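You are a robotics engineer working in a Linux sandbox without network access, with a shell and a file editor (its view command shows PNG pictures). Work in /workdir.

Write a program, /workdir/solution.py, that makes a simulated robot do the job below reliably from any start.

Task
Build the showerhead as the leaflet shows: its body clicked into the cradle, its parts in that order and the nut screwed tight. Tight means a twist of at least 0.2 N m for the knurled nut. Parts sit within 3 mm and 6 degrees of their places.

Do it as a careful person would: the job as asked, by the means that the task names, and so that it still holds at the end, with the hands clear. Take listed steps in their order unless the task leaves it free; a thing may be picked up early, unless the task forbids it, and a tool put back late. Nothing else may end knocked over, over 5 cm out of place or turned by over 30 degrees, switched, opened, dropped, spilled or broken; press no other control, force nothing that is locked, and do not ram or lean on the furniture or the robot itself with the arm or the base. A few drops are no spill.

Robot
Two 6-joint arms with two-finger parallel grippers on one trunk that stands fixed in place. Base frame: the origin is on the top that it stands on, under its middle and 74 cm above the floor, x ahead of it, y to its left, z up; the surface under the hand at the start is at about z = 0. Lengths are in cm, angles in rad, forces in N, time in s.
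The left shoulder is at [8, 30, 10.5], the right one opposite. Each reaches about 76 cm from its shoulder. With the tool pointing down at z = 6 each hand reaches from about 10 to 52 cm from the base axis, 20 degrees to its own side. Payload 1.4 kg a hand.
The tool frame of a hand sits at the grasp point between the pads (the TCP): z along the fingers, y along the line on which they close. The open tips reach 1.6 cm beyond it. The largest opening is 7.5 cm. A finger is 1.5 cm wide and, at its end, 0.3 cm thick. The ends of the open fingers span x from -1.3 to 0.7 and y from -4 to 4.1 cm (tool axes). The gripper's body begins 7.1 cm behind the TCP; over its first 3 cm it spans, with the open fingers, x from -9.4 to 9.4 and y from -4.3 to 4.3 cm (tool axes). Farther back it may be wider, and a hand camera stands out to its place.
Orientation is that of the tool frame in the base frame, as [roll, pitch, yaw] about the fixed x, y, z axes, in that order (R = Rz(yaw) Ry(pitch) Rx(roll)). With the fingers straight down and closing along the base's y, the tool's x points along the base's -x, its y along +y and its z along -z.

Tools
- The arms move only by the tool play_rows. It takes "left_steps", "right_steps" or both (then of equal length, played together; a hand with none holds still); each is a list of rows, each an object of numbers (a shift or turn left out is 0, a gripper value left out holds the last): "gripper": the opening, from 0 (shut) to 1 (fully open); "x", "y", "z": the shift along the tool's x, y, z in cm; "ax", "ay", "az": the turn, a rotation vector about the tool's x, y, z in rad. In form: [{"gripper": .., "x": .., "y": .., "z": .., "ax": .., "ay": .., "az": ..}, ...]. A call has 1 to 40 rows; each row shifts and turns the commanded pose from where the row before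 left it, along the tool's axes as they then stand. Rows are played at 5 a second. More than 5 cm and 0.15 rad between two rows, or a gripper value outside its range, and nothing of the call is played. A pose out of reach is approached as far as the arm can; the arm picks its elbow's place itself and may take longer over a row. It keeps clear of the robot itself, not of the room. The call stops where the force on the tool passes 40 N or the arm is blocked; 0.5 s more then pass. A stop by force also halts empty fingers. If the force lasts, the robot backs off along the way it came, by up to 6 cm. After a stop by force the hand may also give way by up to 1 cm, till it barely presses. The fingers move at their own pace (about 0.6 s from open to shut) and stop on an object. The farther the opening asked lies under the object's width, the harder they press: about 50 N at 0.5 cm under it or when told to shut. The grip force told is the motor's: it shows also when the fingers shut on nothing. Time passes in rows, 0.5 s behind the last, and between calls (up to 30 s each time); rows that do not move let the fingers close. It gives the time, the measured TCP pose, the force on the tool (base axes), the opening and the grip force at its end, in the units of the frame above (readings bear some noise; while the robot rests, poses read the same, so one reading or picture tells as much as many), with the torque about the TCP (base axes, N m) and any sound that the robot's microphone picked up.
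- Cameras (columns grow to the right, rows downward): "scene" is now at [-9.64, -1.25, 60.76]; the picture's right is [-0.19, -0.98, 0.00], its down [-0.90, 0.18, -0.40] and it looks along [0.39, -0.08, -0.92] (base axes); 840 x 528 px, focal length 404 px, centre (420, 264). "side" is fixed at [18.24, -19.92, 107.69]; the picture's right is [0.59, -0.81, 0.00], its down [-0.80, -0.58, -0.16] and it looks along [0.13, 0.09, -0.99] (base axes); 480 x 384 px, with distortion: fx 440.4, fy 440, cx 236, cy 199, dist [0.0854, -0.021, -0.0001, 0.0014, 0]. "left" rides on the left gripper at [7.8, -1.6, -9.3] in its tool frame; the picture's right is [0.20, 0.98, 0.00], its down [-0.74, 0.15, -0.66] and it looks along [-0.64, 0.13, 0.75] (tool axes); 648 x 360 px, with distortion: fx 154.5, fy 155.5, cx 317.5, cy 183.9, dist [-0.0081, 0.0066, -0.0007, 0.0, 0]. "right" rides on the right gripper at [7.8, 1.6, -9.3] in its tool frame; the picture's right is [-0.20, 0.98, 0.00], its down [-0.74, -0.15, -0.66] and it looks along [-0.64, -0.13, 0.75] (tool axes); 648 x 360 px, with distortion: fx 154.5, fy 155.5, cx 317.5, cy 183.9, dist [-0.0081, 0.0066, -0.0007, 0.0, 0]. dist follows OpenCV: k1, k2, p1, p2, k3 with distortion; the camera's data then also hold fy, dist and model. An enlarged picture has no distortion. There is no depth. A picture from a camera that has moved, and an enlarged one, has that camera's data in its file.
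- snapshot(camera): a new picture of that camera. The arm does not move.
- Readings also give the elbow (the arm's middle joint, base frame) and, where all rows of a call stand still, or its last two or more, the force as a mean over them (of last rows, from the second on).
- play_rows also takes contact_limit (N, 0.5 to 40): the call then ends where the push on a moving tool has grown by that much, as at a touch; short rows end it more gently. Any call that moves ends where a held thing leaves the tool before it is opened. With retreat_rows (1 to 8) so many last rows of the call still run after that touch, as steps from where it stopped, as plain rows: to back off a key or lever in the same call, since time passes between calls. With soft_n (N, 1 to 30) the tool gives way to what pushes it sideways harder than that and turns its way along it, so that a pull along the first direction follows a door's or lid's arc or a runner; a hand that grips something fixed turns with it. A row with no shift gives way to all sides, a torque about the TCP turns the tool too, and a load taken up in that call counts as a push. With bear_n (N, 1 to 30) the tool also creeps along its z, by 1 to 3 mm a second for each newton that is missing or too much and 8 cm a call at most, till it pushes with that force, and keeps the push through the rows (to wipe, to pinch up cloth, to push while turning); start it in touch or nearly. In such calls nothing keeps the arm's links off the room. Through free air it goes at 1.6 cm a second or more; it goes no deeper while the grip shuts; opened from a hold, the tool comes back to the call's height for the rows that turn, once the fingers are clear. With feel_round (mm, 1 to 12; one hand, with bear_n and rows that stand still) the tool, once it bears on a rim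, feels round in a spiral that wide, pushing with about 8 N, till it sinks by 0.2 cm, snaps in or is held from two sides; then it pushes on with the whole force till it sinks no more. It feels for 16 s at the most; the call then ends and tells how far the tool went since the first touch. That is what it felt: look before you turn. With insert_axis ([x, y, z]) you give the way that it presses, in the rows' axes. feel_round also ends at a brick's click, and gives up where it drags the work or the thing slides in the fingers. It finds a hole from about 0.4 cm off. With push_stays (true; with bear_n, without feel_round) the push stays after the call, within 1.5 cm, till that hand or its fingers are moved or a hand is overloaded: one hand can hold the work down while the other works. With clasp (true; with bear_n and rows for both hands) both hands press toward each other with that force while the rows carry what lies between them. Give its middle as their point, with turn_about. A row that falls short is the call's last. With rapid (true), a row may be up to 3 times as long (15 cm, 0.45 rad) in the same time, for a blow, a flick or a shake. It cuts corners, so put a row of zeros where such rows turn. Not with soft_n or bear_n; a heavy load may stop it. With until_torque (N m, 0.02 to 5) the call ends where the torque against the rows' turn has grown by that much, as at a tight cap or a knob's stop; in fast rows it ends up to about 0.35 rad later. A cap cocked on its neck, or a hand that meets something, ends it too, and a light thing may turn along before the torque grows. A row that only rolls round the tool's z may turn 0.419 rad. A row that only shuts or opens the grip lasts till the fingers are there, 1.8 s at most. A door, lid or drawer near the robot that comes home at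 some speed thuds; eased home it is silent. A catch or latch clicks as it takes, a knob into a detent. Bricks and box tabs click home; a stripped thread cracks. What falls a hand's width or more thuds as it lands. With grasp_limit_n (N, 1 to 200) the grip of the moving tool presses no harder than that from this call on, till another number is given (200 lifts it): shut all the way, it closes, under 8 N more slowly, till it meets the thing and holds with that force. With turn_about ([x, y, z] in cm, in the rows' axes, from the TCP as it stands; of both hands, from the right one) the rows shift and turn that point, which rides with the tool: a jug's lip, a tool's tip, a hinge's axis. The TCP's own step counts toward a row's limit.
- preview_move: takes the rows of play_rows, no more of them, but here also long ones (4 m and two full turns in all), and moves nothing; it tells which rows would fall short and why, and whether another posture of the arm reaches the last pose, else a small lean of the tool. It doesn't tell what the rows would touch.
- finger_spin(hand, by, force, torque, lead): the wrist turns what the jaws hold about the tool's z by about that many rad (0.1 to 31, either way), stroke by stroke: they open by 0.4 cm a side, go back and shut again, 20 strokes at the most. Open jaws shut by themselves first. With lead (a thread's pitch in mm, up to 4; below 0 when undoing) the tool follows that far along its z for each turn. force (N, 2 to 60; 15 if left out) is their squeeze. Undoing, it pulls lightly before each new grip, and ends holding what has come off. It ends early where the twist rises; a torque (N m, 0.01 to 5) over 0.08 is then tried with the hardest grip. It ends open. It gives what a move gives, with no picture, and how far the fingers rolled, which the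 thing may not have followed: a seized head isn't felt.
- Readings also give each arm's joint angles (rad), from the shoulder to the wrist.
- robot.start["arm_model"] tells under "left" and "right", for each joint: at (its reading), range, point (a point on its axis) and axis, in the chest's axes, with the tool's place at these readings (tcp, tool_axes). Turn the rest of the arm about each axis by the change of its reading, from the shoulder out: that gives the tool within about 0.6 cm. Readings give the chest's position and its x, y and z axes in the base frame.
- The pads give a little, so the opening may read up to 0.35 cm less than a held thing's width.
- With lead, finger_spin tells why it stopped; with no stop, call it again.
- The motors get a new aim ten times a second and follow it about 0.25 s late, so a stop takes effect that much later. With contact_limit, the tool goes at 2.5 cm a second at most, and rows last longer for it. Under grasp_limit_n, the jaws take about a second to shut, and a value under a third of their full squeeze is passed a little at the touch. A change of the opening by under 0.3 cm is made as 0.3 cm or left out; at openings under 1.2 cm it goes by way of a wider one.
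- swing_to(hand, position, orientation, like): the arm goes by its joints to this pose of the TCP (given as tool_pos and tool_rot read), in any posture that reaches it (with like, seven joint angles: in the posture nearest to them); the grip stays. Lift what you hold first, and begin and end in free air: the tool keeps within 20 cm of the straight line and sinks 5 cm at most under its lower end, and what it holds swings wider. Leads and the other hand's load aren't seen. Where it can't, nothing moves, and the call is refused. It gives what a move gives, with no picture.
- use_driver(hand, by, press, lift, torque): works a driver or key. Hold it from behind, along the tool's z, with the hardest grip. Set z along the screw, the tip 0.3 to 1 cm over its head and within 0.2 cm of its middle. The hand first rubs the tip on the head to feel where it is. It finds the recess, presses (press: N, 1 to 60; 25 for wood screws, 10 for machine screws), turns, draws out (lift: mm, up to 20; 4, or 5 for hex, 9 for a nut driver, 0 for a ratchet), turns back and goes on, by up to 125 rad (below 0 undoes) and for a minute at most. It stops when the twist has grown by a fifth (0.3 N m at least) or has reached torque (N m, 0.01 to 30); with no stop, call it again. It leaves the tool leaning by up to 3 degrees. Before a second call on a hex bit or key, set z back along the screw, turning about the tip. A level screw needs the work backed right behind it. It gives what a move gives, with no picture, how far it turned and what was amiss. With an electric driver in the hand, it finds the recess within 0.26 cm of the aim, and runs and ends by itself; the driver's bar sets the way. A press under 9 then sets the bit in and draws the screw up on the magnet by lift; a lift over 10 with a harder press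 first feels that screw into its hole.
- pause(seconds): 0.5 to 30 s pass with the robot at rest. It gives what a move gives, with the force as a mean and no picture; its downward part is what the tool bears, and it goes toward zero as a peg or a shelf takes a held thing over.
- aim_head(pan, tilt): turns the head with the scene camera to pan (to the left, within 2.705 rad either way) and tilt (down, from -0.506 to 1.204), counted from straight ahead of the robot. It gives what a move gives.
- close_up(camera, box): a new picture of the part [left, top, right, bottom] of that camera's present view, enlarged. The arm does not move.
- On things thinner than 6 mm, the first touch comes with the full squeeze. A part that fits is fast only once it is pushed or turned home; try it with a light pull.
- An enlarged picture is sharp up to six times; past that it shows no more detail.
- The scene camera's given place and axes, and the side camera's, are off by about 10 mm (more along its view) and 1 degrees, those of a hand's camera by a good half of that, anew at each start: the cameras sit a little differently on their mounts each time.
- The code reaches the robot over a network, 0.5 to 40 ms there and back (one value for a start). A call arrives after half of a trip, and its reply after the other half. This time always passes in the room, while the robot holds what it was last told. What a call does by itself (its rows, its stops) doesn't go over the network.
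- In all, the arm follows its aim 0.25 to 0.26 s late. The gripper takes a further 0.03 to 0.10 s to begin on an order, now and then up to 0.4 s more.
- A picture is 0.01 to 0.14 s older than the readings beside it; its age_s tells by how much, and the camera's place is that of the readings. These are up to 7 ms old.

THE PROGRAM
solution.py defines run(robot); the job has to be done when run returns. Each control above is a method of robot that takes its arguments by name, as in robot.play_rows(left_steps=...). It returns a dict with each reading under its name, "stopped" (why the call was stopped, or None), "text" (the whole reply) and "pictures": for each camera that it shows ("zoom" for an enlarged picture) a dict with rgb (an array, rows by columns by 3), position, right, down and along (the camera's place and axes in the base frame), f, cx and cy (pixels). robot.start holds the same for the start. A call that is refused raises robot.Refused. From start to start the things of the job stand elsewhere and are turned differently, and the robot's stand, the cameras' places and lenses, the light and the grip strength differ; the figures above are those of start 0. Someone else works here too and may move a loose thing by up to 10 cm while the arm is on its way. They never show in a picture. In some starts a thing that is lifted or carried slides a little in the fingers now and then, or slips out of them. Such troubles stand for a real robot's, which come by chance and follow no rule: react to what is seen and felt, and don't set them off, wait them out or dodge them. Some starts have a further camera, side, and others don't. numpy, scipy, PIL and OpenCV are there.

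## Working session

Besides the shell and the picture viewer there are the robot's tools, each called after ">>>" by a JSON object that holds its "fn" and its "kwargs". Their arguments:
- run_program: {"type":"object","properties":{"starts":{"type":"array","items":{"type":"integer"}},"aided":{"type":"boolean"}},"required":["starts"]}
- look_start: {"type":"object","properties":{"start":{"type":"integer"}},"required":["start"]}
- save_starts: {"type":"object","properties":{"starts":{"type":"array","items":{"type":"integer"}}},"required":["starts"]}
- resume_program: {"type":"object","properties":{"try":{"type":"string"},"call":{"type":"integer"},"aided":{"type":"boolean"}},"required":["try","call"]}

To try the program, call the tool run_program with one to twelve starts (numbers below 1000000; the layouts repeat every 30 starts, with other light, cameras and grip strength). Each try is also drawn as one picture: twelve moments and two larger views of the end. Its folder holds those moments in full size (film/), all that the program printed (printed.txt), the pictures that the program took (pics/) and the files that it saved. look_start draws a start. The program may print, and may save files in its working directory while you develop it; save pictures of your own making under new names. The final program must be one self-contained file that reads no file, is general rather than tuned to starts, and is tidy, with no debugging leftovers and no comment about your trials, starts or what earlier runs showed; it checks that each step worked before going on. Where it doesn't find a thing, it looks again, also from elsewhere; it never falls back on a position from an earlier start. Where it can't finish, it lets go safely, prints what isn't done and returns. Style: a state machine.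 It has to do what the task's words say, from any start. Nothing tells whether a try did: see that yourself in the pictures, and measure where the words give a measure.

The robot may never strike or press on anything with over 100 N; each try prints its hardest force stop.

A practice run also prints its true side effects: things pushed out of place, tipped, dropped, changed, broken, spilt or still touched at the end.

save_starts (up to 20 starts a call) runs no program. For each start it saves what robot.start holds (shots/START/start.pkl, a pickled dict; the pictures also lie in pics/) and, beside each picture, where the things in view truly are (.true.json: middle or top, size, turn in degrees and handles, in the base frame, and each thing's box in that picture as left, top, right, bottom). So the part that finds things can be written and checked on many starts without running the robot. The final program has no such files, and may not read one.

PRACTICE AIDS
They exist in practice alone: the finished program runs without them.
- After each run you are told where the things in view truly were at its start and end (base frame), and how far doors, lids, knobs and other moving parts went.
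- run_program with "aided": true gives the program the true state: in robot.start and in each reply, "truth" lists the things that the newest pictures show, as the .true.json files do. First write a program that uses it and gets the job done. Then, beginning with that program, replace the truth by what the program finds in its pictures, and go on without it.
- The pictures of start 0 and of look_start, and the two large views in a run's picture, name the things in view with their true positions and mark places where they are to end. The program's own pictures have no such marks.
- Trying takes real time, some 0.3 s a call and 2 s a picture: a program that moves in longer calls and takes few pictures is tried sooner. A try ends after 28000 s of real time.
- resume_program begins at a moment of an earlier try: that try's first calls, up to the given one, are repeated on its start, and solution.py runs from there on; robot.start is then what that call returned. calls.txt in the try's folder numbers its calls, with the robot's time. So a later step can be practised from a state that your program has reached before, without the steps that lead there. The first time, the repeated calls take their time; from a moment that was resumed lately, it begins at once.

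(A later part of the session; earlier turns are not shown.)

```bash
cd /workdir; cat src/30_things.py src/40_vision.py src/50_room.py
```

```text
# ------------------------------------------------------------------ things
# A thing's frame has its origin under the spindle's axis, at the thing's foot.
# For the body and the cradle, x runs along the handle.

def patch(x0, x1, y0, y1, step=0.25):
    x, y = np.meshgrid(np.arange(x0, x1 + 1e-6, step), np.arange(y0, y1 + 1e-6, step))
    return np.c_[x.ravel(), y.ravel()]


def annulus(inner, outer):
    points = patch(-6.5, 6.5, -6.5, 6.5)
    return points[(norm(points) >= inner) & (norm(points) <= outer)]


def round_outline(eye, profile, tint, count=72):
    """Outline of a turned shape seen from eye: points, tangents, outward normals."""
    radius, z = np.array(profile).T
    out = ring(1.0, count=count)
    widest = np.arctan2(radius - (out @ eye)[:, None], eye[2] - z).argmax(1)
    return out * radius[widest, None] + z[widest, None] * UP, np.cross(UP, out), out, tint


def rod_outline(eye, a, b, radius, out, tint, count=12):
    """The side of a rod (or rounded edge) from a to b that faces roughly along out."""
    points = np.linspace(a, b, count)
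    along = np.tile(unit(np.subtract(b, a)), (count, 1))
    normal = unit(np.cross(points - eye, along))
    normal *= np.sign(normal @ out)[:, None]
    return points + radius * normal, along, normal, tint


@dataclass(frozen=True)
class Part:
    """A round part that goes on the spindle."""
    name: str
    tint: str
    profile: tuple  # radius and height of the circles that bound its tinted surface
    radius: float
    height: float
    seat: float  # height of its foot over the bench once it is in place
    width: float  # where the pads take it
    pad: float  # height of the pads over its foot
    squeeze: float  # N
    push: float  # N that bring it home

    def layers(self):
        radius, z = np.array(self.profile).T
        return [(z.max(), self.tint, annulus(0.3 * radius.max(), 0.9 * radius.max())),
                (self.height / 2, "bench", annulus(self.radius + 0.5, self.radius + 1.2))]

    def outline(self, eye):
        return [round_outline(eye, self.profile, self.tint)]


class Body(Part):
    """The cup with its handle. It is held by its spindle."""
    RIM, TIP, HANDLE = 5.05, 7.0, (4.7, 19.9, 2.3, 1.3)  # handle: from, to, height, radius

    def layers(self):
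        return [(self.RIM, "metal", annulus(0, 4.2)), (self.RIM, "bench", annulus(5.2, 6.2)),
                (self.TIP - 1.0, "gold", annulus(0, 0.3))]

    def outline(self, eye):
        across = np.cross(UP, eye)
        return super().outline(eye) + [
            rod_outline(eye, (0, 0, low), (0, 0, high), radius, side * across, "gold", 8)
            for low, high, radius in ((1.5, 5.0, 0.49), (5.5, 6.7, 0.4)) for side in (-1, 1)]


class Cradle:
    """A wooden board with four pegs round the cup and two blocks for the handle."""
    name = "cradle"
    LO, HI, ROUNDING = np.array([-5.99, -5.535, 0]), np.array([19.07, 5.535, 1.21]), (0.2, 0.16)
    MIDDLE, PEG, PEG_TOP = 6.54, 3.8, 4.0

    def layers(self):
        (x0, y0, _), (x1, y1, z) = self.LO, self.HI
        around = patch(x0 - 2, x1 + 2, y0 - 2, y1 + 2, 0.5)
        outside = (abs(around - (self.MIDDLE, 0)) > (self.HI - self.LO)[:2] / 2 + 0.7).any(1)
        return [(z, "wood", patch(x0, x1, y0, y1, 0.5)), (z / 2, "bench", around[outside])]

    def outline(self, eye):
        sides = []
        for axis, (sign, bound) in itertools.product((0, 1), ((-1, self.LO), (1, self.HI))):
            top = sign * (eye[axis] - bound[axis]) < 0
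            radius = self.ROUNDING[int(top)]
            ends = np.array([self.LO + 0.6, self.HI - 0.6])
            ends[:, axis] = bound[axis] - sign * radius
            ends[:, 2] = self.HI[2] - radius if top else radius
            out = sign * np.eye(3)[axis] + (UP if top else -UP)
            sides.append(rod_outline(eye, *ends, radius, out, "wood", (20, 40)[axis]))
        return sides


class Leaflet:
    """A slanted sheet on a stand. It faces along -y."""
    name = "leaflet"
    HALF, FRONT, BACK, TOP = 21.0, -9.65, 9.65, (3.75, 26.5)

    def face(self, x, z):
        return np.array([x, self.FRONT + (self.TOP[0] - self.FRONT) * z / self.TOP[1], z])

    def layers(self):
        rows = [(z, "paper", patch(-20.5, 20.5, *[self.face(0, z)[1]] * 2)) for z in (1.0, 6.0)]
        ends = patch(22, 24, self.FRONT - 1, self.FRONT + 1)
        return rows + [(0.0, "bench", patch(-20.5, 20.5, self.FRONT - 2, self.FRONT - 1)),
                       (0.0, "bench", np.r_[ends, ends * (-1, 1)])]

    def outline(self, eye):
        return [rod_outline(eye, self.face(-20, 0.1), self.face(20, 0.1), 0, -UP, "paper", 40)] + [
            rod_outline(eye, self.face(x, 1), self.face(x, 12), 0, (x, 0, 0), "paper")
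            for x in (-self.HALF, self.HALF)]


CRADLE, LEAFLET = Cradle(), Leaflet()
BODY = Body("body", "metal", ((4.68, 5.05),), 4.68, 7.0, 1.2, 0.98, 4.4, 200, 30)
STRAINER = Part("strainer", "grey", ((2.9, 0.1), (2.9, 0.4)), 2.9, 0.8, 1.9, 5.8, 0.7, 25, 8)
FILTER = Part("filter", "grey", ((2.9, 0), (2.9, 1.0)), 2.9, 1.0, 2.7, 5.8, 0.75, 20, 8)
CARTRIDGE = Part("cartridge", "orange", ((2.9, 0), (2.9, 1.0)), 2.9, 1.0, 3.7, 5.8, 0.75, 25, 8)
ROTOR = Part("rotor", "blue", ((2.8, 0), (2.8, 0.8)), 2.8, 0.8, 4.7, 5.6, 0.7, 25, 8)
SEAL = Part("seal", "dark", ((0.9, 0), (0.9, 0.8)), 0.9, 0.8, 5.65, 1.8, 0.7, 4, 28)
PLATE = Part("plate", "grey", ((4.35, 0), (4.35, 0.5)), 4.35, 1.6, 5.7, 3.8, 1.35, 25, 8)
NUT = Part("nut", "blue", ((1.28, 1.3), (0.9, 1.42)), 1.4, 1.45, 7.3, 2.8, 1.05, 40, 0)
STEPS = (BODY, STRAINER, FILTER, CARTRIDGE, ROTOR, SEAL, PLATE, NUT)


# ------------------------------------------------------------------ vision

BENCH_COLOUR = np.array([0.82, 1.0, 0.90])


def ramp(x, zero, one):
    return np.clip((x - zero) / (one - zero), 0, 1)


def tint_of(rgb, tint):
    """How much white-balanced colours are of the named tint, from 0 to 1."""
    r, g, b = np.moveaxis(rgb, -1, 0)
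    total = r + g + b + 30
    green, warm, red = (g - 0.6 * r - 0.4 * b) / total, (r - b) / total, (r - g) / total
    if tint == "bench":
        return ramp(green, 0.014, 0.032) * ramp(abs(warm + 0.03), 0.12, 0.07)
    if tint == "wood":
        return ramp(red, 0.01, 0.04) * ramp(warm, 0.05, 0.1)
    if tint == "orange":
        return ramp(red, 0.1, 0.15)
    if tint == "blue":
        return ramp(warm, -0.09, -0.16)
    if tint == "gold":
        return ramp((g - b) / total, 0.14, 0.21) * ramp(red, 0.17, 0.13)
    neutral = ramp(green, 0.032, 0.014) * ramp(abs(warm), 0.11, 0.07)
    if tint == "dark":
        return neutral * ramp(total, 330, 240)
    others = {"metal": "gold", "paper": "wood"}
    return np.maximum(neutral, tint_of(rgb, others[tint])) if tint in others else neutral


# Colour differences that mark a tint's edge whatever the shadows do.
EDGE_SIGNALS = {"wood": (1, -1, 0), "orange": (1, -1, 0), "blue": (-0.5, -0.5, 1), "gold": (0.5, 0.5, -1)}


def white_balance(picture):
    """Channel gains that give the bench its known colour."""
    rgb = cv2.blur(picture["rgb"], (5, 5))[::3, ::3].reshape(-1, 3).astype(np.float32) + 1
    rgb = rgb[(rgb[:, 1] > 60) & (rgb[:, 1] < 235)]
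    chroma = rgb / rgb[:, 1:2]
    bench = chroma[chroma[:, 0] + chroma[:, 2] < 1.84]
    for _ in range(3):
        colour = np.median(bench if len(bench) else [BENCH_COLOUR], 0)
        bench = chroma[norm(chroma - colour) < 0.05]
    return (BENCH_COLOUR / colour).astype(np.float32)


@dataclass
class Fit:
    """A thing's pose as one picture shows it."""
    pose: np.ndarray
    share: float  # of its outline that was found
    information: np.ndarray  # on small motions in the thing's frame, without the prior


class View:
    """An undistorted picture and the camera's pose in the world."""

    def __init__(self, picture, camera, gains):
        self.rgb = cv2.GaussianBlur(picture["rgb"].astype(np.float32), (0, 0), 0.8) * gains
        self.camera, self.f = camera, picture["f"]
        self.centre = np.array([picture["cx"], picture["cy"]]) - 0.5
        self.open = np.ones(self.rgb.shape[:2], np.float32)

    def project(self, points):
        local = apply(inv(self.camera), points)
        pixels = self.centre + self.f * local[..., :2] / np.maximum(local[..., 2:], 1.0)
        return np.where(local[..., 2:] > 1.0, pixels, -1e4)

    def scale(self, point):
        """Pixels to the centimetre at a point."""
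        return self.f / max(apply(inv(self.camera), point)[2], 1.0)

    def sample(self, image, pixels):
        pixels = np.atleast_2d(np.clip(pixels, -1e4, 1e4).astype(np.float32))
        return cv2.remap(image, pixels.reshape(len(pixels), -1, 2), None, cv2.INTER_LINEAR).reshape(
            pixels.shape[:-1] + image.shape[2:])

    def hide(self, centres, radii):
        """Leave out what lies behind these spheres."""
        for centre, radius in zip(centres, radii):
            if self.scale(centre) * radius < self.f:
                cv2.circle(self.open, tuple(int(v) for v in self.project(centre)),
                           int(1.1 * self.scale(centre) * radius), 0, -1)

    def tinted(self, points, tint, unseen=0.0):
        """The tint at world points; unseen where they are hidden or out of the picture."""
        pixels = self.project(points)
        seen = self.sample(self.open, pixels)
        return seen * tint_of(self.sample(self.rgb, pixels), tint) + (1 - seen) * unseen

    def spot(self, thing, centre, reach, yaws=(0.0,), z=0.0, count=3):
        """The best matches (score, pose) of a level thing within reach of centre."""
        layers = thing.layers()
        size = max(norm(points).max() for *_, points in layers)
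        cell = 0.25 if size < 10 else 0.5
        border, half = int(size / cell) + 1, int(reach / cell)
        line = np.arange(-half - border, half + border + 1) * cell
        grid = np.stack(np.meshgrid(line + centre[0], line + centre[1], [z]), -1)[:, :, 0]
        scores = np.ones((len(yaws),) + grid.shape[:2], np.float32)
        for height, tint, points in layers:
            layer = self.tinted(grid + height * UP, tint, 0.3).astype(np.float32)
            for score, yaw in zip(scores, yaws):
                kernel = np.zeros((2 * border + 1,) * 2, np.float32)
                columns, rows = np.rint(points @ rz(yaw)[:2, :2].T / cell).astype(int).T + border
                kernel[rows, columns] = 1
                score *= cv2.filter2D(layer, -1, kernel / kernel.sum())
        inner = np.s_[border:-border, border:-border]
        grid, best, turn = grid[inner], scores.max(0)[inner], scores.argmax(0)[inner]
        matches = []
        for _ in range(count):
            at = np.unravel_index(best.argmax(), best.shape)
            matches.append((float(best[at]), flat(*grid[at][:2], yaws[turn[at]], z)))
            best[norm(grid - grid[at]) < max(size, 3.0)] = 0
        return matches

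    def _seek_edges(self, pixels, normals, reach, tint):
        """How far along each normal the tint's edge lies; NaN where there is none."""
        gap, steps = 6, int(2 * reach) + 1
        line = np.arange(-steps - gap, steps + gap + 1) / 2
        where = pixels[:, None] + line[:, None] * normals[:, None]
        colours, seen = self.sample(self.rgb, where), self.sample(self.open, where) > 0.99
        change = colours[:, gap - 1:-gap - 1] - colours[:, gap + 1:1 - gap]
        slope = change @ np.float32(EDGE_SIGNALS[tint]) if tint in EDGE_SIGNALS else norm(change)
        inside = tint_of(colours, tint)
        before, behind = inside[:, :-2 * gap], inside[:, 2 * gap:]
        worth = np.sqrt(np.maximum(slope, 0)) * before * (1.2 - behind) * (slope > 2.5) * (before > 0.4)
        worth *= seen[:, :-2 * gap] * seen[:, 2 * gap:] * np.exp(-0.5 * (line[gap:-gap] / reach) ** 2)
        peaks = worth[:, 1:-1] * (slope[:, 1:-1] >= slope[:, :-2]) * (slope[:, 1:-1] > slope[:, 2:])
        rows, at = np.arange(len(pixels)), peaks.argmax(1)
        a, b, c = (slope[rows, at + i] for i in range(3))
        offsets = (at + 1 - steps + 0.5 * (a - c) / np.minimum(a - 2 * b + c, -1e-6)) / 2
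        return np.where(peaks[rows, at] > 0, offsets, np.nan), behind[rows, at + 1] < 0.6

    def fit(self, thing, guess, spread, reach):
        """Fits a thing's outline. spread is the guess's doubt (shift and turn, in the
        thing's frame), reach how far off (cm) the edges are first looked for."""
        motion, prior = np.zeros(6), np.diag(1 / np.maximum(spread, 1e-5) ** 2)
        for shrink in (1, 0.7, 0.45, 0.3, 0.15, 0.1):
            T = guess @ nudge(motion)
            span = np.clip(reach * shrink * self.scale(T[:3, 3]), 2.5, 60)
            found = []
            for points, along, out, tint in thing.outline(apply(inv(T), self.camera[:3, 3])):
                pixels, ahead, outside = (self.project(apply(T, points + 0.01 * d)) for d in (0, along, out))
                normals = unit(ahead - pixels)[:, ::-1] * (-1, 1)
                normals *= np.sign(((outside - pixels) * normals).sum(1))[:, None]
                found.append((points, pixels, normals, *self._seek_edges(pixels, normals, span, tint)))
            points, pixels, normals, offsets, clean = map(np.concatenate, zip(*found))
            hit = np.isfinite(offsets)
            errors, J = jacobian(lambda x: ((self.project(apply(guess @ nudge(x), points)) - pixels)
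                                            * normals).sum(1)[hit] - offsets[hit], motion)
            step, tolerance = np.zeros(6), max(0.6, span / 5)
            for widen in (3, 2, 1, 1, 1):
                weights = np.where(clean[hit], 1, 0.4) / (1 + ((errors + J @ step) / (tolerance * widen)) ** 2) ** 2
                information = J.T * weights @ J / (2 * tolerance) ** 2
                step = -np.linalg.solve(information + prior,
                                        J.T * weights @ errors / (2 * tolerance) ** 2 + prior @ motion)
            motion = motion + step
        close = abs(errors + J @ step) < max(1.2, 0.05 * self.scale(T[:3, 3]))
        return Fit(guess @ nudge(motion), (close * np.where(clean[hit], 1, 0.5)).sum() / len(hit), information)

    def roughness(self, points):
        """Fine contrast along paths of close points, relative to their brightness."""
        grey = self.sample(self.rgb, self.project(points)).mean(-1)
        return np.median(abs(grey - cv2.blur(grey, (9, 1)))) / (grey.mean() + 1)

    def handle_yaw(self, T, turns):
        """The turn about z that lays the body's handle on its bright streak, and the score."""
        start, end, height, radius = BODY.HANDLE
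        x = np.linspace(start + 2, end - 3, 16)[:, None, None]
        scores = []
        for turn in turns:
            turned = T @ flat(0, 0, turn)
            eye = apply(inv(turned), self.camera[:3, 3]) - height * UP
            slant = np.arctan2(eye[1], eye[2])
            angles = slant / 2 + np.linspace(-0.65, 0.65, 7)
            streak = radius * np.c_[0 * angles, np.sin(angles), np.cos(angles)]
            beside = np.outer([-2.4, -1.8, 1.8, 2.4], [0, np.cos(slant), -np.sin(slant)])
            on, off = (self.tinted(apply(turned, x * (1, 0, 0) + height * UP + offsets), "grey", 0.4).mean()
                       for offsets in (streak, beside))
            scores.append(on * (1 - off))
        scores = np.array(scores)
        best = (scores > 0.93 * scores.max()) & (abs(wrap(turns - turns[scores.argmax()])) < 0.2)
        return np.angle(np.exp(1j * turns[best]).sum()), scores.max()


# ------------------------------------------------- obstacles and clearance

@dataclass
class Solid:
    """A convex obstacle, bounded by planes."""
    normals: np.ndarray
    offsets: np.ndarray

    def distance(self, points):
        return (points @ self.normals.T - self.offsets).max(-1)


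@dataclass
class Rod:
    """All that lies within a radius of the line from a to b."""
    a: np.ndarray
    b: np.ndarray
    radius: float

    def distance(self, points):
        line, points = np.subtract(self.b, self.a), points - self.a
        along = np.clip((points * line).sum(-1) / (line * line).sum(-1), 0, 1)
        return norm(points - along[..., None] * line) - self.radius


def solid(T, normals, points):
    """The tightest solid with these face normals round points, all given in frame T."""
    normals = unit(np.asarray(normals, float)) @ T[:3, :3].T
    return Solid(normals, (apply(T, points) @ normals.T).max(0))


def block(T, lo, hi):
    return solid(T, np.r_[np.eye(3), -np.eye(3)[:2]], corners(lo, hi))


def drum(T, radius, height):
    return solid(T, np.r_[ring(1.0), [UP]], ring(radius, height))


def solids_of(thing, T):
    if thing is LEAFLET:
        prism = [(x, y, z) for x in (-thing.HALF, thing.HALF)
                 for y, z in ((thing.FRONT, 0), thing.TOP, (thing.BACK, 0))]
        facing = np.cross((1, 0, 0), thing.face(0, 1) - thing.face(0, 0))
        return [solid(T, [facing, (1, 0, 0), (-1, 0, 0), (0, 1, 0), UP], prism)]
    if thing is CRADLE:
        pegs = thing.PEG + 0.65
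        return [block(T, thing.LO, thing.HI), block(T, (-8.6, -1.3, 0), (21.7, 1.3, 0.8)),
                block(T, (-pegs, -pegs, 0), (pegs, pegs, thing.PEG_TOP)),
                block(T, (14.3, -3, 0), (17.4, 3, thing.PEG_TOP))]
    if thing is BODY:
        start, end, height, radius = thing.HANDLE
        return [drum(T, thing.radius, thing.RIM), Rod(*apply(T, [(0, 0, 0), (0, 0, thing.TIP - 0.5)]), 0.5),
                Rod(*apply(T, [(start, 0, height), (end - 1, 0, height)]), radius)]
    return [drum(T, thing.radius, thing.height)]


def balls_of(part):
    """Spheres (x, y, z, radius) that fill a part."""
    if part is BODY:
        start, end, height, radius = part.HANDLE
        handle = np.linspace((start + 1, 0, height, radius), (end - 1, 0, height, radius), 6)
        return np.r_[np.c_[ring(part.radius - 1.2, 1.2, 10), [1.2] * 10], handle]
    radius = min(part.height, 1.0) / 2
    return np.c_[ring(part.radius - radius, radius, 10), [radius] * 10]


FINGER_BALLS = np.array([(0.35, 0.15, 1.25, 0.35), (-0.3, 0.15, 1.25, 0.35), (0.3, 0.25, 0, 0.45),
                         (-1.5, 0.25, 0, 0.45), (-0.1, 0.5, -1.8, 0.8), (-2.9, 0.5, -1.8, 0.8),
                         (-0.6, 0.9, -4, 1.3), (-4.8, 0.9, -4, 1.3)])
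GRIPPER_BALLS = np.array([(x, y, -6.8, 2.2) for x in (-1.2, -4.6, -8.0) for y in (-3.8, 0, 3.8)]
                         + [(-4.4, 0, z, 3.5) for z in (-10.5, -14.5, -18.5)])
CAMERA_BALLS = np.array([(8.7, -1.8, -10.5, 1.9), (4.0, -1.0, -11.0, 1.2)])


def hand_balls(side, opening):
    """Spheres that cover the hand, in the tool frame; the fingers come first."""
    finger = FINGER_BALLS + (0, opening / 2, 0, 0)
    return np.r_[finger, finger * (1, -1, 1, 1), GRIPPER_BALLS, CAMERA_BALLS * (1, side, 1, 1)]


def link_balls(shoulder, elbow, end, wrist):
    """Centres and radii of spheres that cover the links."""
    centres = ([shoulder + share * (elbow - shoulder) for share in (0.3, 0.55, 0.8)]
               + [elbow + share * (end - elbow) for share in (0, 0.25, 0.5, 0.75, 1)] + [(end + wrist) / 2])
    return np.stack(centres, -2), np.array([4.0, 4.0, 4.5, 5.5, 5.5, 4.5, 4.0, 4.0, 3.8])
```

```bash
cd /workdir; cat dev/m0.py dev/lib.py dev/sv.py dev/t1.py dev/mk.py dev/dl.py dev/geo.py
```

```text
import pickle, time
np.set_printoptions(precision=3,suppress=True,linewidth=200)
class Rec:
    def __init__(s,robot): s.r=robot; s.log=[('start',{},{k:v for k,v in robot.start.items() if k!='pictures'})]; s.start=robot.start; s.Refused=robot.Refused
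    def __getattr__(s,n):
        def f(**k):
            t=time.time(); r=getattr(s.r,n)(**k)
            e={a:b for a,b in r.items() if a!='pictures'}; e['cams']={c:{a:b for a,b in p.items() if a!='rgb'} for c,p in r['pictures'].items()}; e['wall']=time.time()-t
            s.log.append((n,k,e)); return r
        return f
    def save(s): pickle.dump(s.log,open('log.pkl','wb'))
ERR={'left':[-0.43008, 0.08559, -0.0713, 0.00231, -0.02432, -0.0, -0.00028, 0.01906, -0.00315, -0.01191, -0.00078, 0.00289, 0.2714, -0.25944, -0.45486, -0.00111, -0.00015, -0.00188, 0.00283, 0.00032, 0.00066, 0.00081, 0.00178, 0.00055, 0.00644, 0.01393],
'right':[-1.00248, -0.17923, -0.24015, -0.00108, -0.01278, 0.0, 0.00112, 0.00935, -0.01211, -0.02722, 0.00194, -0.01167, 0.36465, 0.18652, 0.56612, -0.01235, 0.00034, -0.00031, 0.00289, 0.00034, 0.00049, 0.00058, 0.00144, 0.00115, 0.00296, 0.01169]}
START0=PICKLED
def tool(p,yaw=0.,tilt=0.): return pose(rz(yaw)@ry(-tilt)@DOWN,p)
def notes(r): return [l for l in r['text'].split('\n') if not l.startswith(('left_','right_','chest','head','clock','left joints','right joints'))]
KEYS=('x','y','z','ax','ay','az')
class Arm:
    def __init__(s,robot,h):
        s.r=robot; s.h=h; s.k=Kinematics(h,START0); s.k.errors=np.array(ERR[h]); s.slack=np.zeros(6)
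        s.last=robot.start; s.a=s.k.inverse(s.k.read_pose(s.last)); s.C=s.k.read_pose(s.last); s.gain=np.ones((2,6)); s.verbose=False
    def take(s,r):
        a=s.k.inverse(s.k.read_pose(r)); s.slack=np.clip(s.slack-(a-s.a)/.003,-1,1); s.a=a; s.last=r
        if r['stopped'] or notes(r): print('  NOTE',r['stopped'],notes(r))
        return r
    @property
    def T(s): return s.k.true_pose(s.a,s.slack)
    @property
    def aim(s): return s.k.inverse(s.C)
    def band(s,a):
        re=26.4*np.sin(a[1]); rw=re+25.2*np.cos(a[1]+a[2]-.24)
        return np.array([6,3+21*abs(rw+.5*re)/50,18,15.5,16,12.5])*1e-3
    def play(s,aims,hold=2,grip=None,**k):
        rows=[]
        for a in aims:
            T=s.k.forward(a); d=unnudge(inv(s.C)@T); n=int(max(norm(d[:3])/4.8,norm(d[3:])/.145))+1
            a0=s.aim
            for i in range(1,n+1):
                T=s.k.forward(a0+(a-a0)*i/n); v=unnudge(inv(s.C)@T); v=np.r_[v[:3].round(2),v[3:].round(4)]; rows.append(dict(zip(KEYS,map(float,v)))); s.C=s.C@nudge(v)
        rows+=[{} for _ in range(hold)]
        if grip is not None: rows[0]['gripper']=grip
        for i in range(0,len(rows),40):
            r=s.take(s.r.play_rows(**{s.h+'_steps':rows[i:i+40]},**k))
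            if r['stopped']: break
        return r
    def follow(s,A,**k):
        A=np.array(A); d=np.diff(np.r_[[s.a],A],axis=0); tot=A[-1]-s.a
        dirn=np.clip(d/(.03*abs(d).max(1,keepdims=True)+1e-9),-1,1)
        return s.play([a+e*s.band(a)*.9 for a,e in zip(A,dirn)],**k)
    def joint(s,T,**k):
        a=s.k.true_inverse(T); assert s.k.room(a)>0.02,a
        n=int(max(abs(a-s.a).max()/.09,norm(T[:3,3]-s.T[:3,3])/3))+1
        return s.follow([s.a+(a-s.a)*i/n for i in range(1,n+1)],**k)
    def line(s,T,step=1.,**k):
        T0=s.T; d=T[:3,3]-T0[:3,3]; w=rotvec(T0[:3,:3].T@T[:3,:3]); n=int(max(norm(d)/step,norm(w)/.08))+1
        A=[s.k.true_inverse(pose(T0[:3,:3]@rot(w*i/n),T0[:3,3]+d*i/n)) for i in range(1,n+1)]
        assert min(s.k.room(a) for a in A)>0.01,A
        return s.follow(A,**k)
    def settle(s,T,tol=.06,n=8):
        lag=None; hist=[]; extra=np.zeros((2,6))
        for i in range(n):
            f=lambda a:np.r_[(X:=s.k.true_pose(a,s.slack))[:3,3]-T[:3,3],rotvec(X[:3,:3]@T[:3,:3].T)]
            e,J=jacobian(f,s.a); hist.append('%.2f/%.0f'%(norm(e[:3])*10,norm(e[3:])*1e3))
            if norm(e[:3])<tol and norm(e[3:])<.015: break
            if norm(e[3:])>.015: d=-np.linalg.solve(J,e); d[3:]*=abs(d[3:])>.003
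            else: d=np.zeros(6)
            d[:3]=-np.linalg.solve(J[:3,:3],e[:3]+J[:3,3:]@d[3:])
            d[:3]*=abs(d[:3])*norm(J[:3,:3].T)>tol*.45
            sg=np.sign(d); ix=(sg>0).astype(int),np.arange(6); b=s.band(s.a); a0=s.a
            aim=s.a+d+sg*(b*.8+extra[ix]); aim[sg==0]=(s.a+np.clip(s.aim-s.a,-.5*b,.5*b))[sg==0]
            s.play([aim],hold=2)
            mv=s.a-a0; short=(d-mv)*sg; extra[ix]+=np.where((mv*sg<.0004)&(sg!=0),np.maximum(short,.1*b),short)
            if s.verbose: print('   want',d*1e3,'got',mv*1e3,'lag',(s.aim-s.a)*1e3)
        print('  settle',*hist)
    def grip(s,g,**k): return s.take(s.r.play_rows(**{s.h+'_steps':[{'gripper':g},{},{}]},**k))
    def sync(s):
        r=s.last; s.take(s.r.swing_to(hand=s.h,position=r[s.h+'_tool_pos'],orientation=r[s.h+'_tool_rot'],like=r[s.h+'_joint angles'])); s.C=s.k.read_pose(r)
    def show(s,t=''):
        r=s.last; h=s.h; print(t,'t',r['clock'],'T',s.T[:3,3],'F',r.get(h+'_mean force',r[h+'_force']),'M',r[h+'_wrist_torque'],'w',r[h+'_gripper_width'],r[h+'_grip_force'],'lag',((s.aim-s.a)*1e3).round(1))
    def zoom(s,c,r,z=(0,2)):
        M=s.T@s.k.mount(); d=apply(inv(M),np.r_[ring(r,z[0]),ring(r,z[1])]+[c[0],c[1],0]); u=[317.5,183.9]+155*d[:,:2]/np.maximum(d[:,2:],1)
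        return s.r.close_up(camera=s.h,box=[int(x) for x in (*np.clip(u.min(0)-8,0,[600,320]),*np.clip(u.max(0)+8,40,[648,360]))])
def truth(robot,*names,box=None):
    r=robot.close_up(camera='scene',box=box) if box else robot.snapshot(camera='scene')
    t={x['name'].split()[-1]:x for x in r['truth']}
    for n in names: print('  TRUE',n,{k:v for k,v in t.get(n,{}).items() if k in('centre','yaw','tilt','foot_top_z')})
    return t
def run(robot):
    robot=Rec(robot)
    try: go(robot)
    finally: robot.save()
import glob,sys
sys.path.insert(0,'/workdir/dev')
from sv import *
for f in sorted(glob.glob('/workdir/src/*.py')): exec(compile(open(f).read(),f,'exec'))
np.set_printoptions(precision=2,suppress=True,linewidth=200)
def overlay(v,items,scale=1):
    im=np.clip(v.rgb*(.5+.5*v.open[...,None]),0,255).astype(np.uint8)[:,:,::-1].copy()
    if scale!=1: im=cv2.resize(im,None,fx=scale,fy=scale)
    for th,T in items:
        for P,*_ in th.outline(apply(inv(T),v.camera[:3,3])):
            for a in v.project(apply(T,P)):
                if abs(a).max()<5000: cv2.circle(im,tuple(int(round(x)) for x in ((a+.5)*scale-.5)*8),9,(255,0,255),-1,cv2.LINE_AA,3)
    return im
def sheet(ims,out,cols,w):
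    H=max(int(i.shape[0]*w/i.shape[1]) for i in ims); S=np.zeros((H*((len(ims)+cols-1)//cols),w*cols,3),np.uint8)
    for k,i in enumerate(ims):
        i=cv2.resize(i,(w,int(i.shape[0]*w/i.shape[1])),interpolation=cv2.INTER_AREA); S[k//cols*H:k//cols*H+i.shape[0],k%cols*w:k%cols*w+w]=i
    cv2.imwrite(out,S)
"""load the survey sweeps"""
import sys,glob,pickle,numpy as np,cv2,json
sys.path.insert(0,'/workdir/dev')
import dl
def sweep(s):
    r=glob.glob(f'/workdir/runs/02[456]_start{s}')[0]; Z=dl.zooms(r)
    start=pickle.load(open(f'/workdir/shots/{s}/start.pkl','rb')); T={}
    for f in glob.glob(f'/workdir/shots/{s}/pics/*.true.json'):
        for t in json.load(open(f))['things']: T[t['name'].split()[-1]]=t
    for p in Z:
        for t in p['truth']: T[t['name'].split()[-1]]=t
    return start,[p for p in Z if p['box']==[0,0,840,528]],[p for p in Z if p['box']!=[0,0,840,528]],T
from lib import *
import time
for s in range(30):
    start,F,Z,T=sweep(s); g=white_balance(F[0]); t0=time.time()
    V=[View(p,camera_pose(p),g) for p in F]
    line=f'{s:2d} g{g[[0,2]]} '
    for part in STEPS:
        t=T[part.name]; c=np.array(t['centre'][:2])
        if part is BODY: c=c-7.6*np.array([np.cos(np.radians(t['yaw'])),np.sin(np.radians(t['yaw']))])
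        M=[m for v in V[:3] for m in v.spot(part,(30,0),65,count=4)]
        good=max([sc for sc,P in M if norm(P[:2,3]-c)<4.5],default=0); bad=max([sc for sc,P in M if norm(P[:2,3]-c)>=4.5 and not(part in(STRAINER,FILTER) and min(norm(P[:2,3]-T[k]['centre'][:2]) for k in('strainer','filter'))<4.5)],default=0)
        line+=f'{part.name[:3]} {good:.2f}/{bad:.2f} '
    print(line,'%.1f'%(time.time()-t0),flush=True)
import sys,pickle,numpy as np
st=pickle.load(open('/workdir/shots/1/start.pkl','rb'))
def plain(x):
    if isinstance(x,dict): return {k:plain(v) for k,v in x.items() if k not in('rgb','text','truth')}
    if isinstance(x,np.ndarray): return x.tolist()
    return x
src=''.join(open(f'/workdir/src/{f}.py').read() for f in('00_head','10_geometry','20_kinematics'))+open('/workdir/dev/m0.py').read().replace('PICKLED',repr(plain(st)))+open(sys.argv[1]).read()
open('/workdir/solution.py','w').write(src)
"""dev helpers: load a run's log with its pictures"""
import sys,json,glob,os,pickle,numpy as np,cv2
sys.path.insert(0,'/workdir/dev')
from kin0 import *
np.set_printoptions(precision=3,suppress=True,linewidth=200)
def pic(f):
    p={k:(np.array(v,float) if isinstance(v,list) else v) for k,v in json.load(open(f[:-4]+'.json')).items()}
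    p['rgb']=cv2.imread(f)[:,:,::-1].copy(); p['file']=f; return p
def zooms(run):
    L=pickle.load(open(run+'/log.pkl','rb')); last=L[0][2]; out=[]
    files=sorted(glob.glob(run+'/pics/*zoom.png')); i=0
    for n,k,r in L[1:]:
        if 'left_tool_pos' in r: last=r
        if n=='close_up':
            p=pic(files[i]); i+=1; p['cam']=k['camera']; p['read']=last; p['box']=k['box']; p['truth']=r.get('truth'); out.append(p)
    return out
def campose(p): 
    R=np.stack([p['right'],p['down'],p['along']],1); U,_,V=np.linalg.svd(R); return pose(U@V,p['position'])
def back(p,uv,z):
    uv=np.asarray(uv,float); d=((uv[...,0:1]-p['cx'])/p['f'])*p['right']+((uv[...,1:2]-p['cy'])/p['f'])*p['down']+p['along']
    return p['position']+d*((z-p['position'][2])/d[...,2:3])
"""true camera poses for start 1, from the tour"""
import vis0, dl, pickle, numpy as np, cv2
from vis0 import View, search, normals, draw, least_squares
for f in ('00_head','10_geometry','20_kinematics'): exec(open(f'/workdir/src/{f}.py').read())
start=pickle.load(open('/workdir/shots/1/start.pkl','rb')); K={h:Kinematics(h,start) for h in ('left','right')}
def slacks(run):
    L=pickle.load(open(run+'/log.pkl','rb')); out={}
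    for h,k in K.items():
        s=np.zeros(6); a0=k.inverse(k.read_pose(L[0][2]))
        for n,_,r in L[1:]:
            if 'left_tool_pos' not in r: continue
            a=k.inverse(k.read_pose(r)); s=np.clip(s-(a-a0)/.003,-1,1); a0=a; out[h,r['clock']]=(a,s)
    return out
G,V=pickle.load(open('/workdir/tmp/cal3.pkl','rb')); S=slacks('/workdir/runs/007_start1')
for h,k in K.items():
    D=[(S[h,p['read']['clock']],T) for p,T,r,cov in V if r=='runs/007_start1' and p['cam']==h and np.sqrt(np.trace(cov[3:,3:]))<.02]
    A=np.array([d[0][0] for d in D]); SL=np.array([d[0][1] for d in D]); TT=np.array([d[1] for d in D])
    raw=lambda x:unnudge(inv(k.true_pose(A,SL,x))@inv(TT)@inv(k.mount(x)))
    r=least_squares(lambda x:np.r_[(raw(x)/[.03,.03,.03,.001,.001,.001]).ravel(),(x-k.PRIOR)/k.SPREAD],k.PRIOR,x_scale=k.SPREAD); k.errors=r.x
    if __name__=='__main__': print(h,raw(r.x).std(0),(r.x-k.PRIOR)/k.SPREAD)
def views(run):
    S=slacks(run); out=[]
    for p in dl.zooms(run):
        v=View(p)
        if p['cam'] in K: k=K[p['cam']]; v.T=k.true_pose(*S[p['cam'],p['read']['clock']])@k.mount()
        out.append(v)
    return out
```

```bash
cd /workdir; ls runs | tr '\n' ' '; cat dev/e15.py dev/e11.py dev/e12.py dev/e10.py; ls runs/024_start0/pics | head -40; cat dev/mont.py
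```

```text
002_start1 004_start1 005_start1 006_start1 007_start1 007_start31 008_start1 009_start1 010_start1 011_start1 012_start1 013_start1 014_start1 015_start1 016_start1 017_start1 018_start1 019_start1 020_start1 021_start1 022_start1 023_start1 024_start0 024_start1 024_start2 024_start3 024_start4 024_start5 024_start6 024_start7 024_start8 024_start9 025_start10 025_start11 025_start12 025_start13 025_start14 025_start15 025_start16 025_start17 025_start18 025_start19 026_start20 026_start21 026_start22 026_start23 026_start24 026_start25 026_start26 026_start27 026_start28 026_start29 def go(robot):
    for pan in (0,-1.2,1.2,-2.4,2.4):
        robot.aim_head(pan=pan,tilt=1.1)
        r=robot.close_up(camera='scene',box=[0,0,840,528]); p=r['pictures']['zoom']; T=camera_pose(p)
        if abs(pan)>2: continue
        for t in r['truth']:
            if 'leaflet' in t['name']: continue
            c=apply(inv(T),t['centre']); u=np.array([p['cx'],p['cy']])+p['f']*c[:2]/c[2]
            if abs(np.arctan2(t['centre'][1],t['centre'][0]+10)-pan)>.6: continue
            w=max(70,p['f']/c[2]*(17 if 'body' in t['name'] else 7)); h=w*528/840 if 'body' not in t['name'] else w
            robot.close_up(camera='scene',box=[int(x) for x in np.clip([u[0]-w,u[1]-h,u[0]+w,u[1]+h],0,[840,528,840,528])])
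def run(robot):
    robot=Rec(robot)
    try: go(robot)
    finally: robot.save()
def pad(p,yaw,tilt): return tool(p,yaw,tilt)@shift(-.15,0,-1.05)
box=[350,170,450,260]; C=np.array([30.98,8.03])
def go(robot):
    L=Arm(robot,'left'); L.sync(); az=np.arctan2(C[1]-30,C[0]-6)
    c=(41.8,-4.7); a=np.arctan2(c[1]-30,c[0]-6)
    T=pad([*c,.9],a,.35); up=shift(z=9.5)@T
    L.joint(up,grip=.6); L.line(shift(z=2)@T); L.settle(shift(z=2)@T,.1); L.line(T,step=.5); L.settle(T,.1,3); L.grip(0); L.line(up)
    c=(36,21); az2=az; az=-.3; T=pad([*c,.9],az,.35); L.joint(shift(z=9.5)@T); L.line(shift(z=.5)@T); L.settle(shift(z=.3)@T,.1,3); L.line(T); L.grip(.6); L.line(shift(z=4)@T)
    c=truth(robot,'nut')['nut']['centre'][:2]; T=pad([*c,1.0],az,0); up=shift(z=9.5)@T
    L.joint(shift(z=3)@T); L.settle(shift(z=3)@T,.1); L.line(T,step=.5); L.settle(T,.07); L.grip(0); L.show('gripped'); L.zoom(c,3)
    az=az2; tt=truth(robot,"nut")["nut"]; held=inv(L.T)@flat(*tt['centre'][:2],heading(L.T)); at=lambda z:flat(*C,az+PI,z)@inv(held)
    L.line(up); L.joint(at(9.8)); L.line(at(8.9),step=.3); L.settle(at(8.6),.05); truth(robot,'nut',box=box); L.zoom(C,5.5,(6,9))
    for z in (8.3,8.0,7.7,7.5):
        L.line(at(z),step=.3); L.show('z %.1f'%z); truth(robot,'nut',box=box)
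    for i in range(3):
        r=L.take(robot.finger_spin(hand='left',by=(1.5,6,20)[i],force=15,torque=.3,lead=1.25)); L.show('spun'); truth(robot,'nut','plate',box=box); L.zoom(C,5.5,(6,9))
def run(robot):
    robot=Rec(robot)
    try: go(robot)
    finally: robot.save()
def pad(p,yaw,tilt): return tool(p,yaw,tilt)@shift(-.15,0,-1.05)
box=[350,170,450,260]; C=np.array([31.0,8.02])
def go(robot):
    L=Arm(robot,'left'); az=np.arctan2(C[1]-30,C[0]-6)
    v=L.k.read_pose(L.last)[:3,:3].T@[0,0,.8]; L.take(robot.play_rows(left_steps=[dict(zip('xyz',map(float,v))),{},{'gripper':.52},{},{}])); L.sync()
    z=8.0; span=1.6; at=lambda z,t:pad([*C,z+1.05],az+t,0)
    def arc(z0,z1,t0,t1,step=.14,**k):
        n=int(abs(t1-t0)/step)+1
        return L.follow([L.k.true_inverse(at(z0+(z1-z0)*i/n,t0+(t1-t0)*i/n)) for i in range(1,n+1)],**k)
    t=0
    for i in range(20):
        arc(z,z,t,span); L.show('back'); L.grip(0,grasp_limit_n=20); L.show('shut'); z=truth(robot,'nut',box=box)['nut']['centre'][2]-.72
        r=arc(z,z-.06,span,-span,until_torque=.3); t=-span; L.show('turned'); z=truth(robot,'nut',box=box)['nut']['centre'][2]-.72
        if r['stopped']: break
        L.grip(.52)
    for i in range(14):
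        L.take(robot.play_rows(left_steps=[{'az':.02},{},{}])); L.show('more'); print('   a6',L.a[5].round(3),L.last['left_wrist_torque']); truth(robot,'nut',box=box)
        if abs(L.last['left_wrist_torque'][2])>1.1: break
def run(robot):
    robot=Rec(robot)
    try: go(robot)
    finally: robot.save()
def pad(p,yaw,tilt): return tool(p,yaw,tilt)@shift(-.15,0,-1.05)
box=[350,170,450,260]; C=np.array([30.98,8.0])
def press(L,name,z0,z1,yaw,w=1.9,top=22):
    tip=lambda z:tool([*C,z],yaw)@shift(-.2,0,-1.6)
    L.joint(tip(9.),grip=w/7.5); L.settle(tip(9),.1); L.line(tip(z0+.3)); L.show('above')
    for i in range(30):
        L.play([L.k.inverse(shift(z=-.25 if i<8 else -.5)@L.C)],hold=2); L.show('press'); truth(robot_,name,box=box)
        if L.last['left_force'][2]>top: break
    L.line(tip(9.)); truth(robot_,name,box=box)
def go(robot):
    global robot_; robot_=robot
    L=Arm(robot,'left'); L.sync(); az=np.arctan2(C[1]-30,C[0]-6)
    press(L,'filter',5.6,3.7,az)
    for name,c,r,h,dy,tilt,zrel in (('cartridge',(15.27,-.19),2.9,1,0,0,4.7),('rotor',(48.8,32.77),2.8,.8,0,.2,4.9),('seal',(22.62,4.27),.9,.8,0,0,5.5),('plate',(46.21,10.94),1.9,1.6,0,.25,5.7)):
        print(name); a=np.arctan2(c[1]-30,c[0]-6); zp=.75 if name!='plate' else 1.3
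        T=pad([*c,zp],a+dy,tilt); up=shift(z=9.5)@T; w=min(1,(2*r+1.6)/7.5)
        L.joint(up,grip=w); L.line(shift(z=2)@T); L.settle(shift(z=2)@T,.1); L.line(T,step=.5); L.settle(T,.1,3)
        L.grip(0,grasp_limit_n=8 if name=='seal' else 200); L.show('gripped'); L.zoom(c,r+1); tt=truth(robot,name)[name]; 
        held=inv(L.T)@flat(*tt['centre'][:2],heading(L.T))
        L.line(up); at=lambda z:flat(*C,az+dy+PI,z)@inv(held)
        L.joint(at(9.8)); L.line(at(8.9),step=.3); L.settle(at(8.7),.06); truth(robot,name,box=box); L.zoom(C,5.5,(6,9))
        for z in (7.7,7,6.3,zrel):
            L.line(at(z),step=.3); L.show('z %.1f'%z); truth(robot,name,box=box)
        L.grip(min(1,(2*r+.7)/7.5)); L.show('open'); L.line(at(10.)); truth(robot,name,box=box); L.zoom(C,5.5,(6,9))
        press(L,name,truth(robot)[name]['foot_top_z'][1],0,az,w=1.3 if name=='seal' else 1.5,top=14)
        L.zoom(C,5.5,(6,9))
000_left.json
000_left.png
000_right.json
000_right.png
000_scene.json
000_scene.png
000_side.json
000_side.png
002_zoom.json
002_zoom.png
003_zoom.json
003_zoom.png
004_zoom.json
004_zoom.png
005_zoom.json
005_zoom.png
006_zoom.json
006_zoom.png
007_zoom.json
007_zoom.png
009_zoom.json
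009_zoom.png
010_zoom.json
010_zoom.png
011_zoom.json
011_zoom.png
014_zoom.json
014_zoom.png
015_zoom.json
015_zoom.png
017_zoom.json
017_zoom.png
020_zoom.json
020_zoom.png
import sys,glob
from PIL import Image, ImageDraw
def mont(files,out,cols=3,w=None):
    ims=[Image.open(f).convert('RGB') for f in files]
    W=w or max(i.width for i in ims); H=max(int(i.height*W/i.width) for i in ims)
    im=Image.new('RGB',(W*cols,H*((len(ims)+cols-1)//cols)))
    for k,(i,f) in enumerate(zip(ims,files)):
        i=i.resize((W,int(i.height*W/i.width)),Image.LANCZOS); ImageDraw.Draw(i).text((3,3),'/'.join(f.split('/')[-3::2]) if f.count('/')>1 else f,fill=(255,0,255)); im.paste(i,((k%cols)*W,(k//cols)*H))
    im.save(out)
if __name__=='__main__':
    mont(sys.argv[4:],sys.argv[1],int(sys.argv[2]),int(sys.argv[3]) or None)
```

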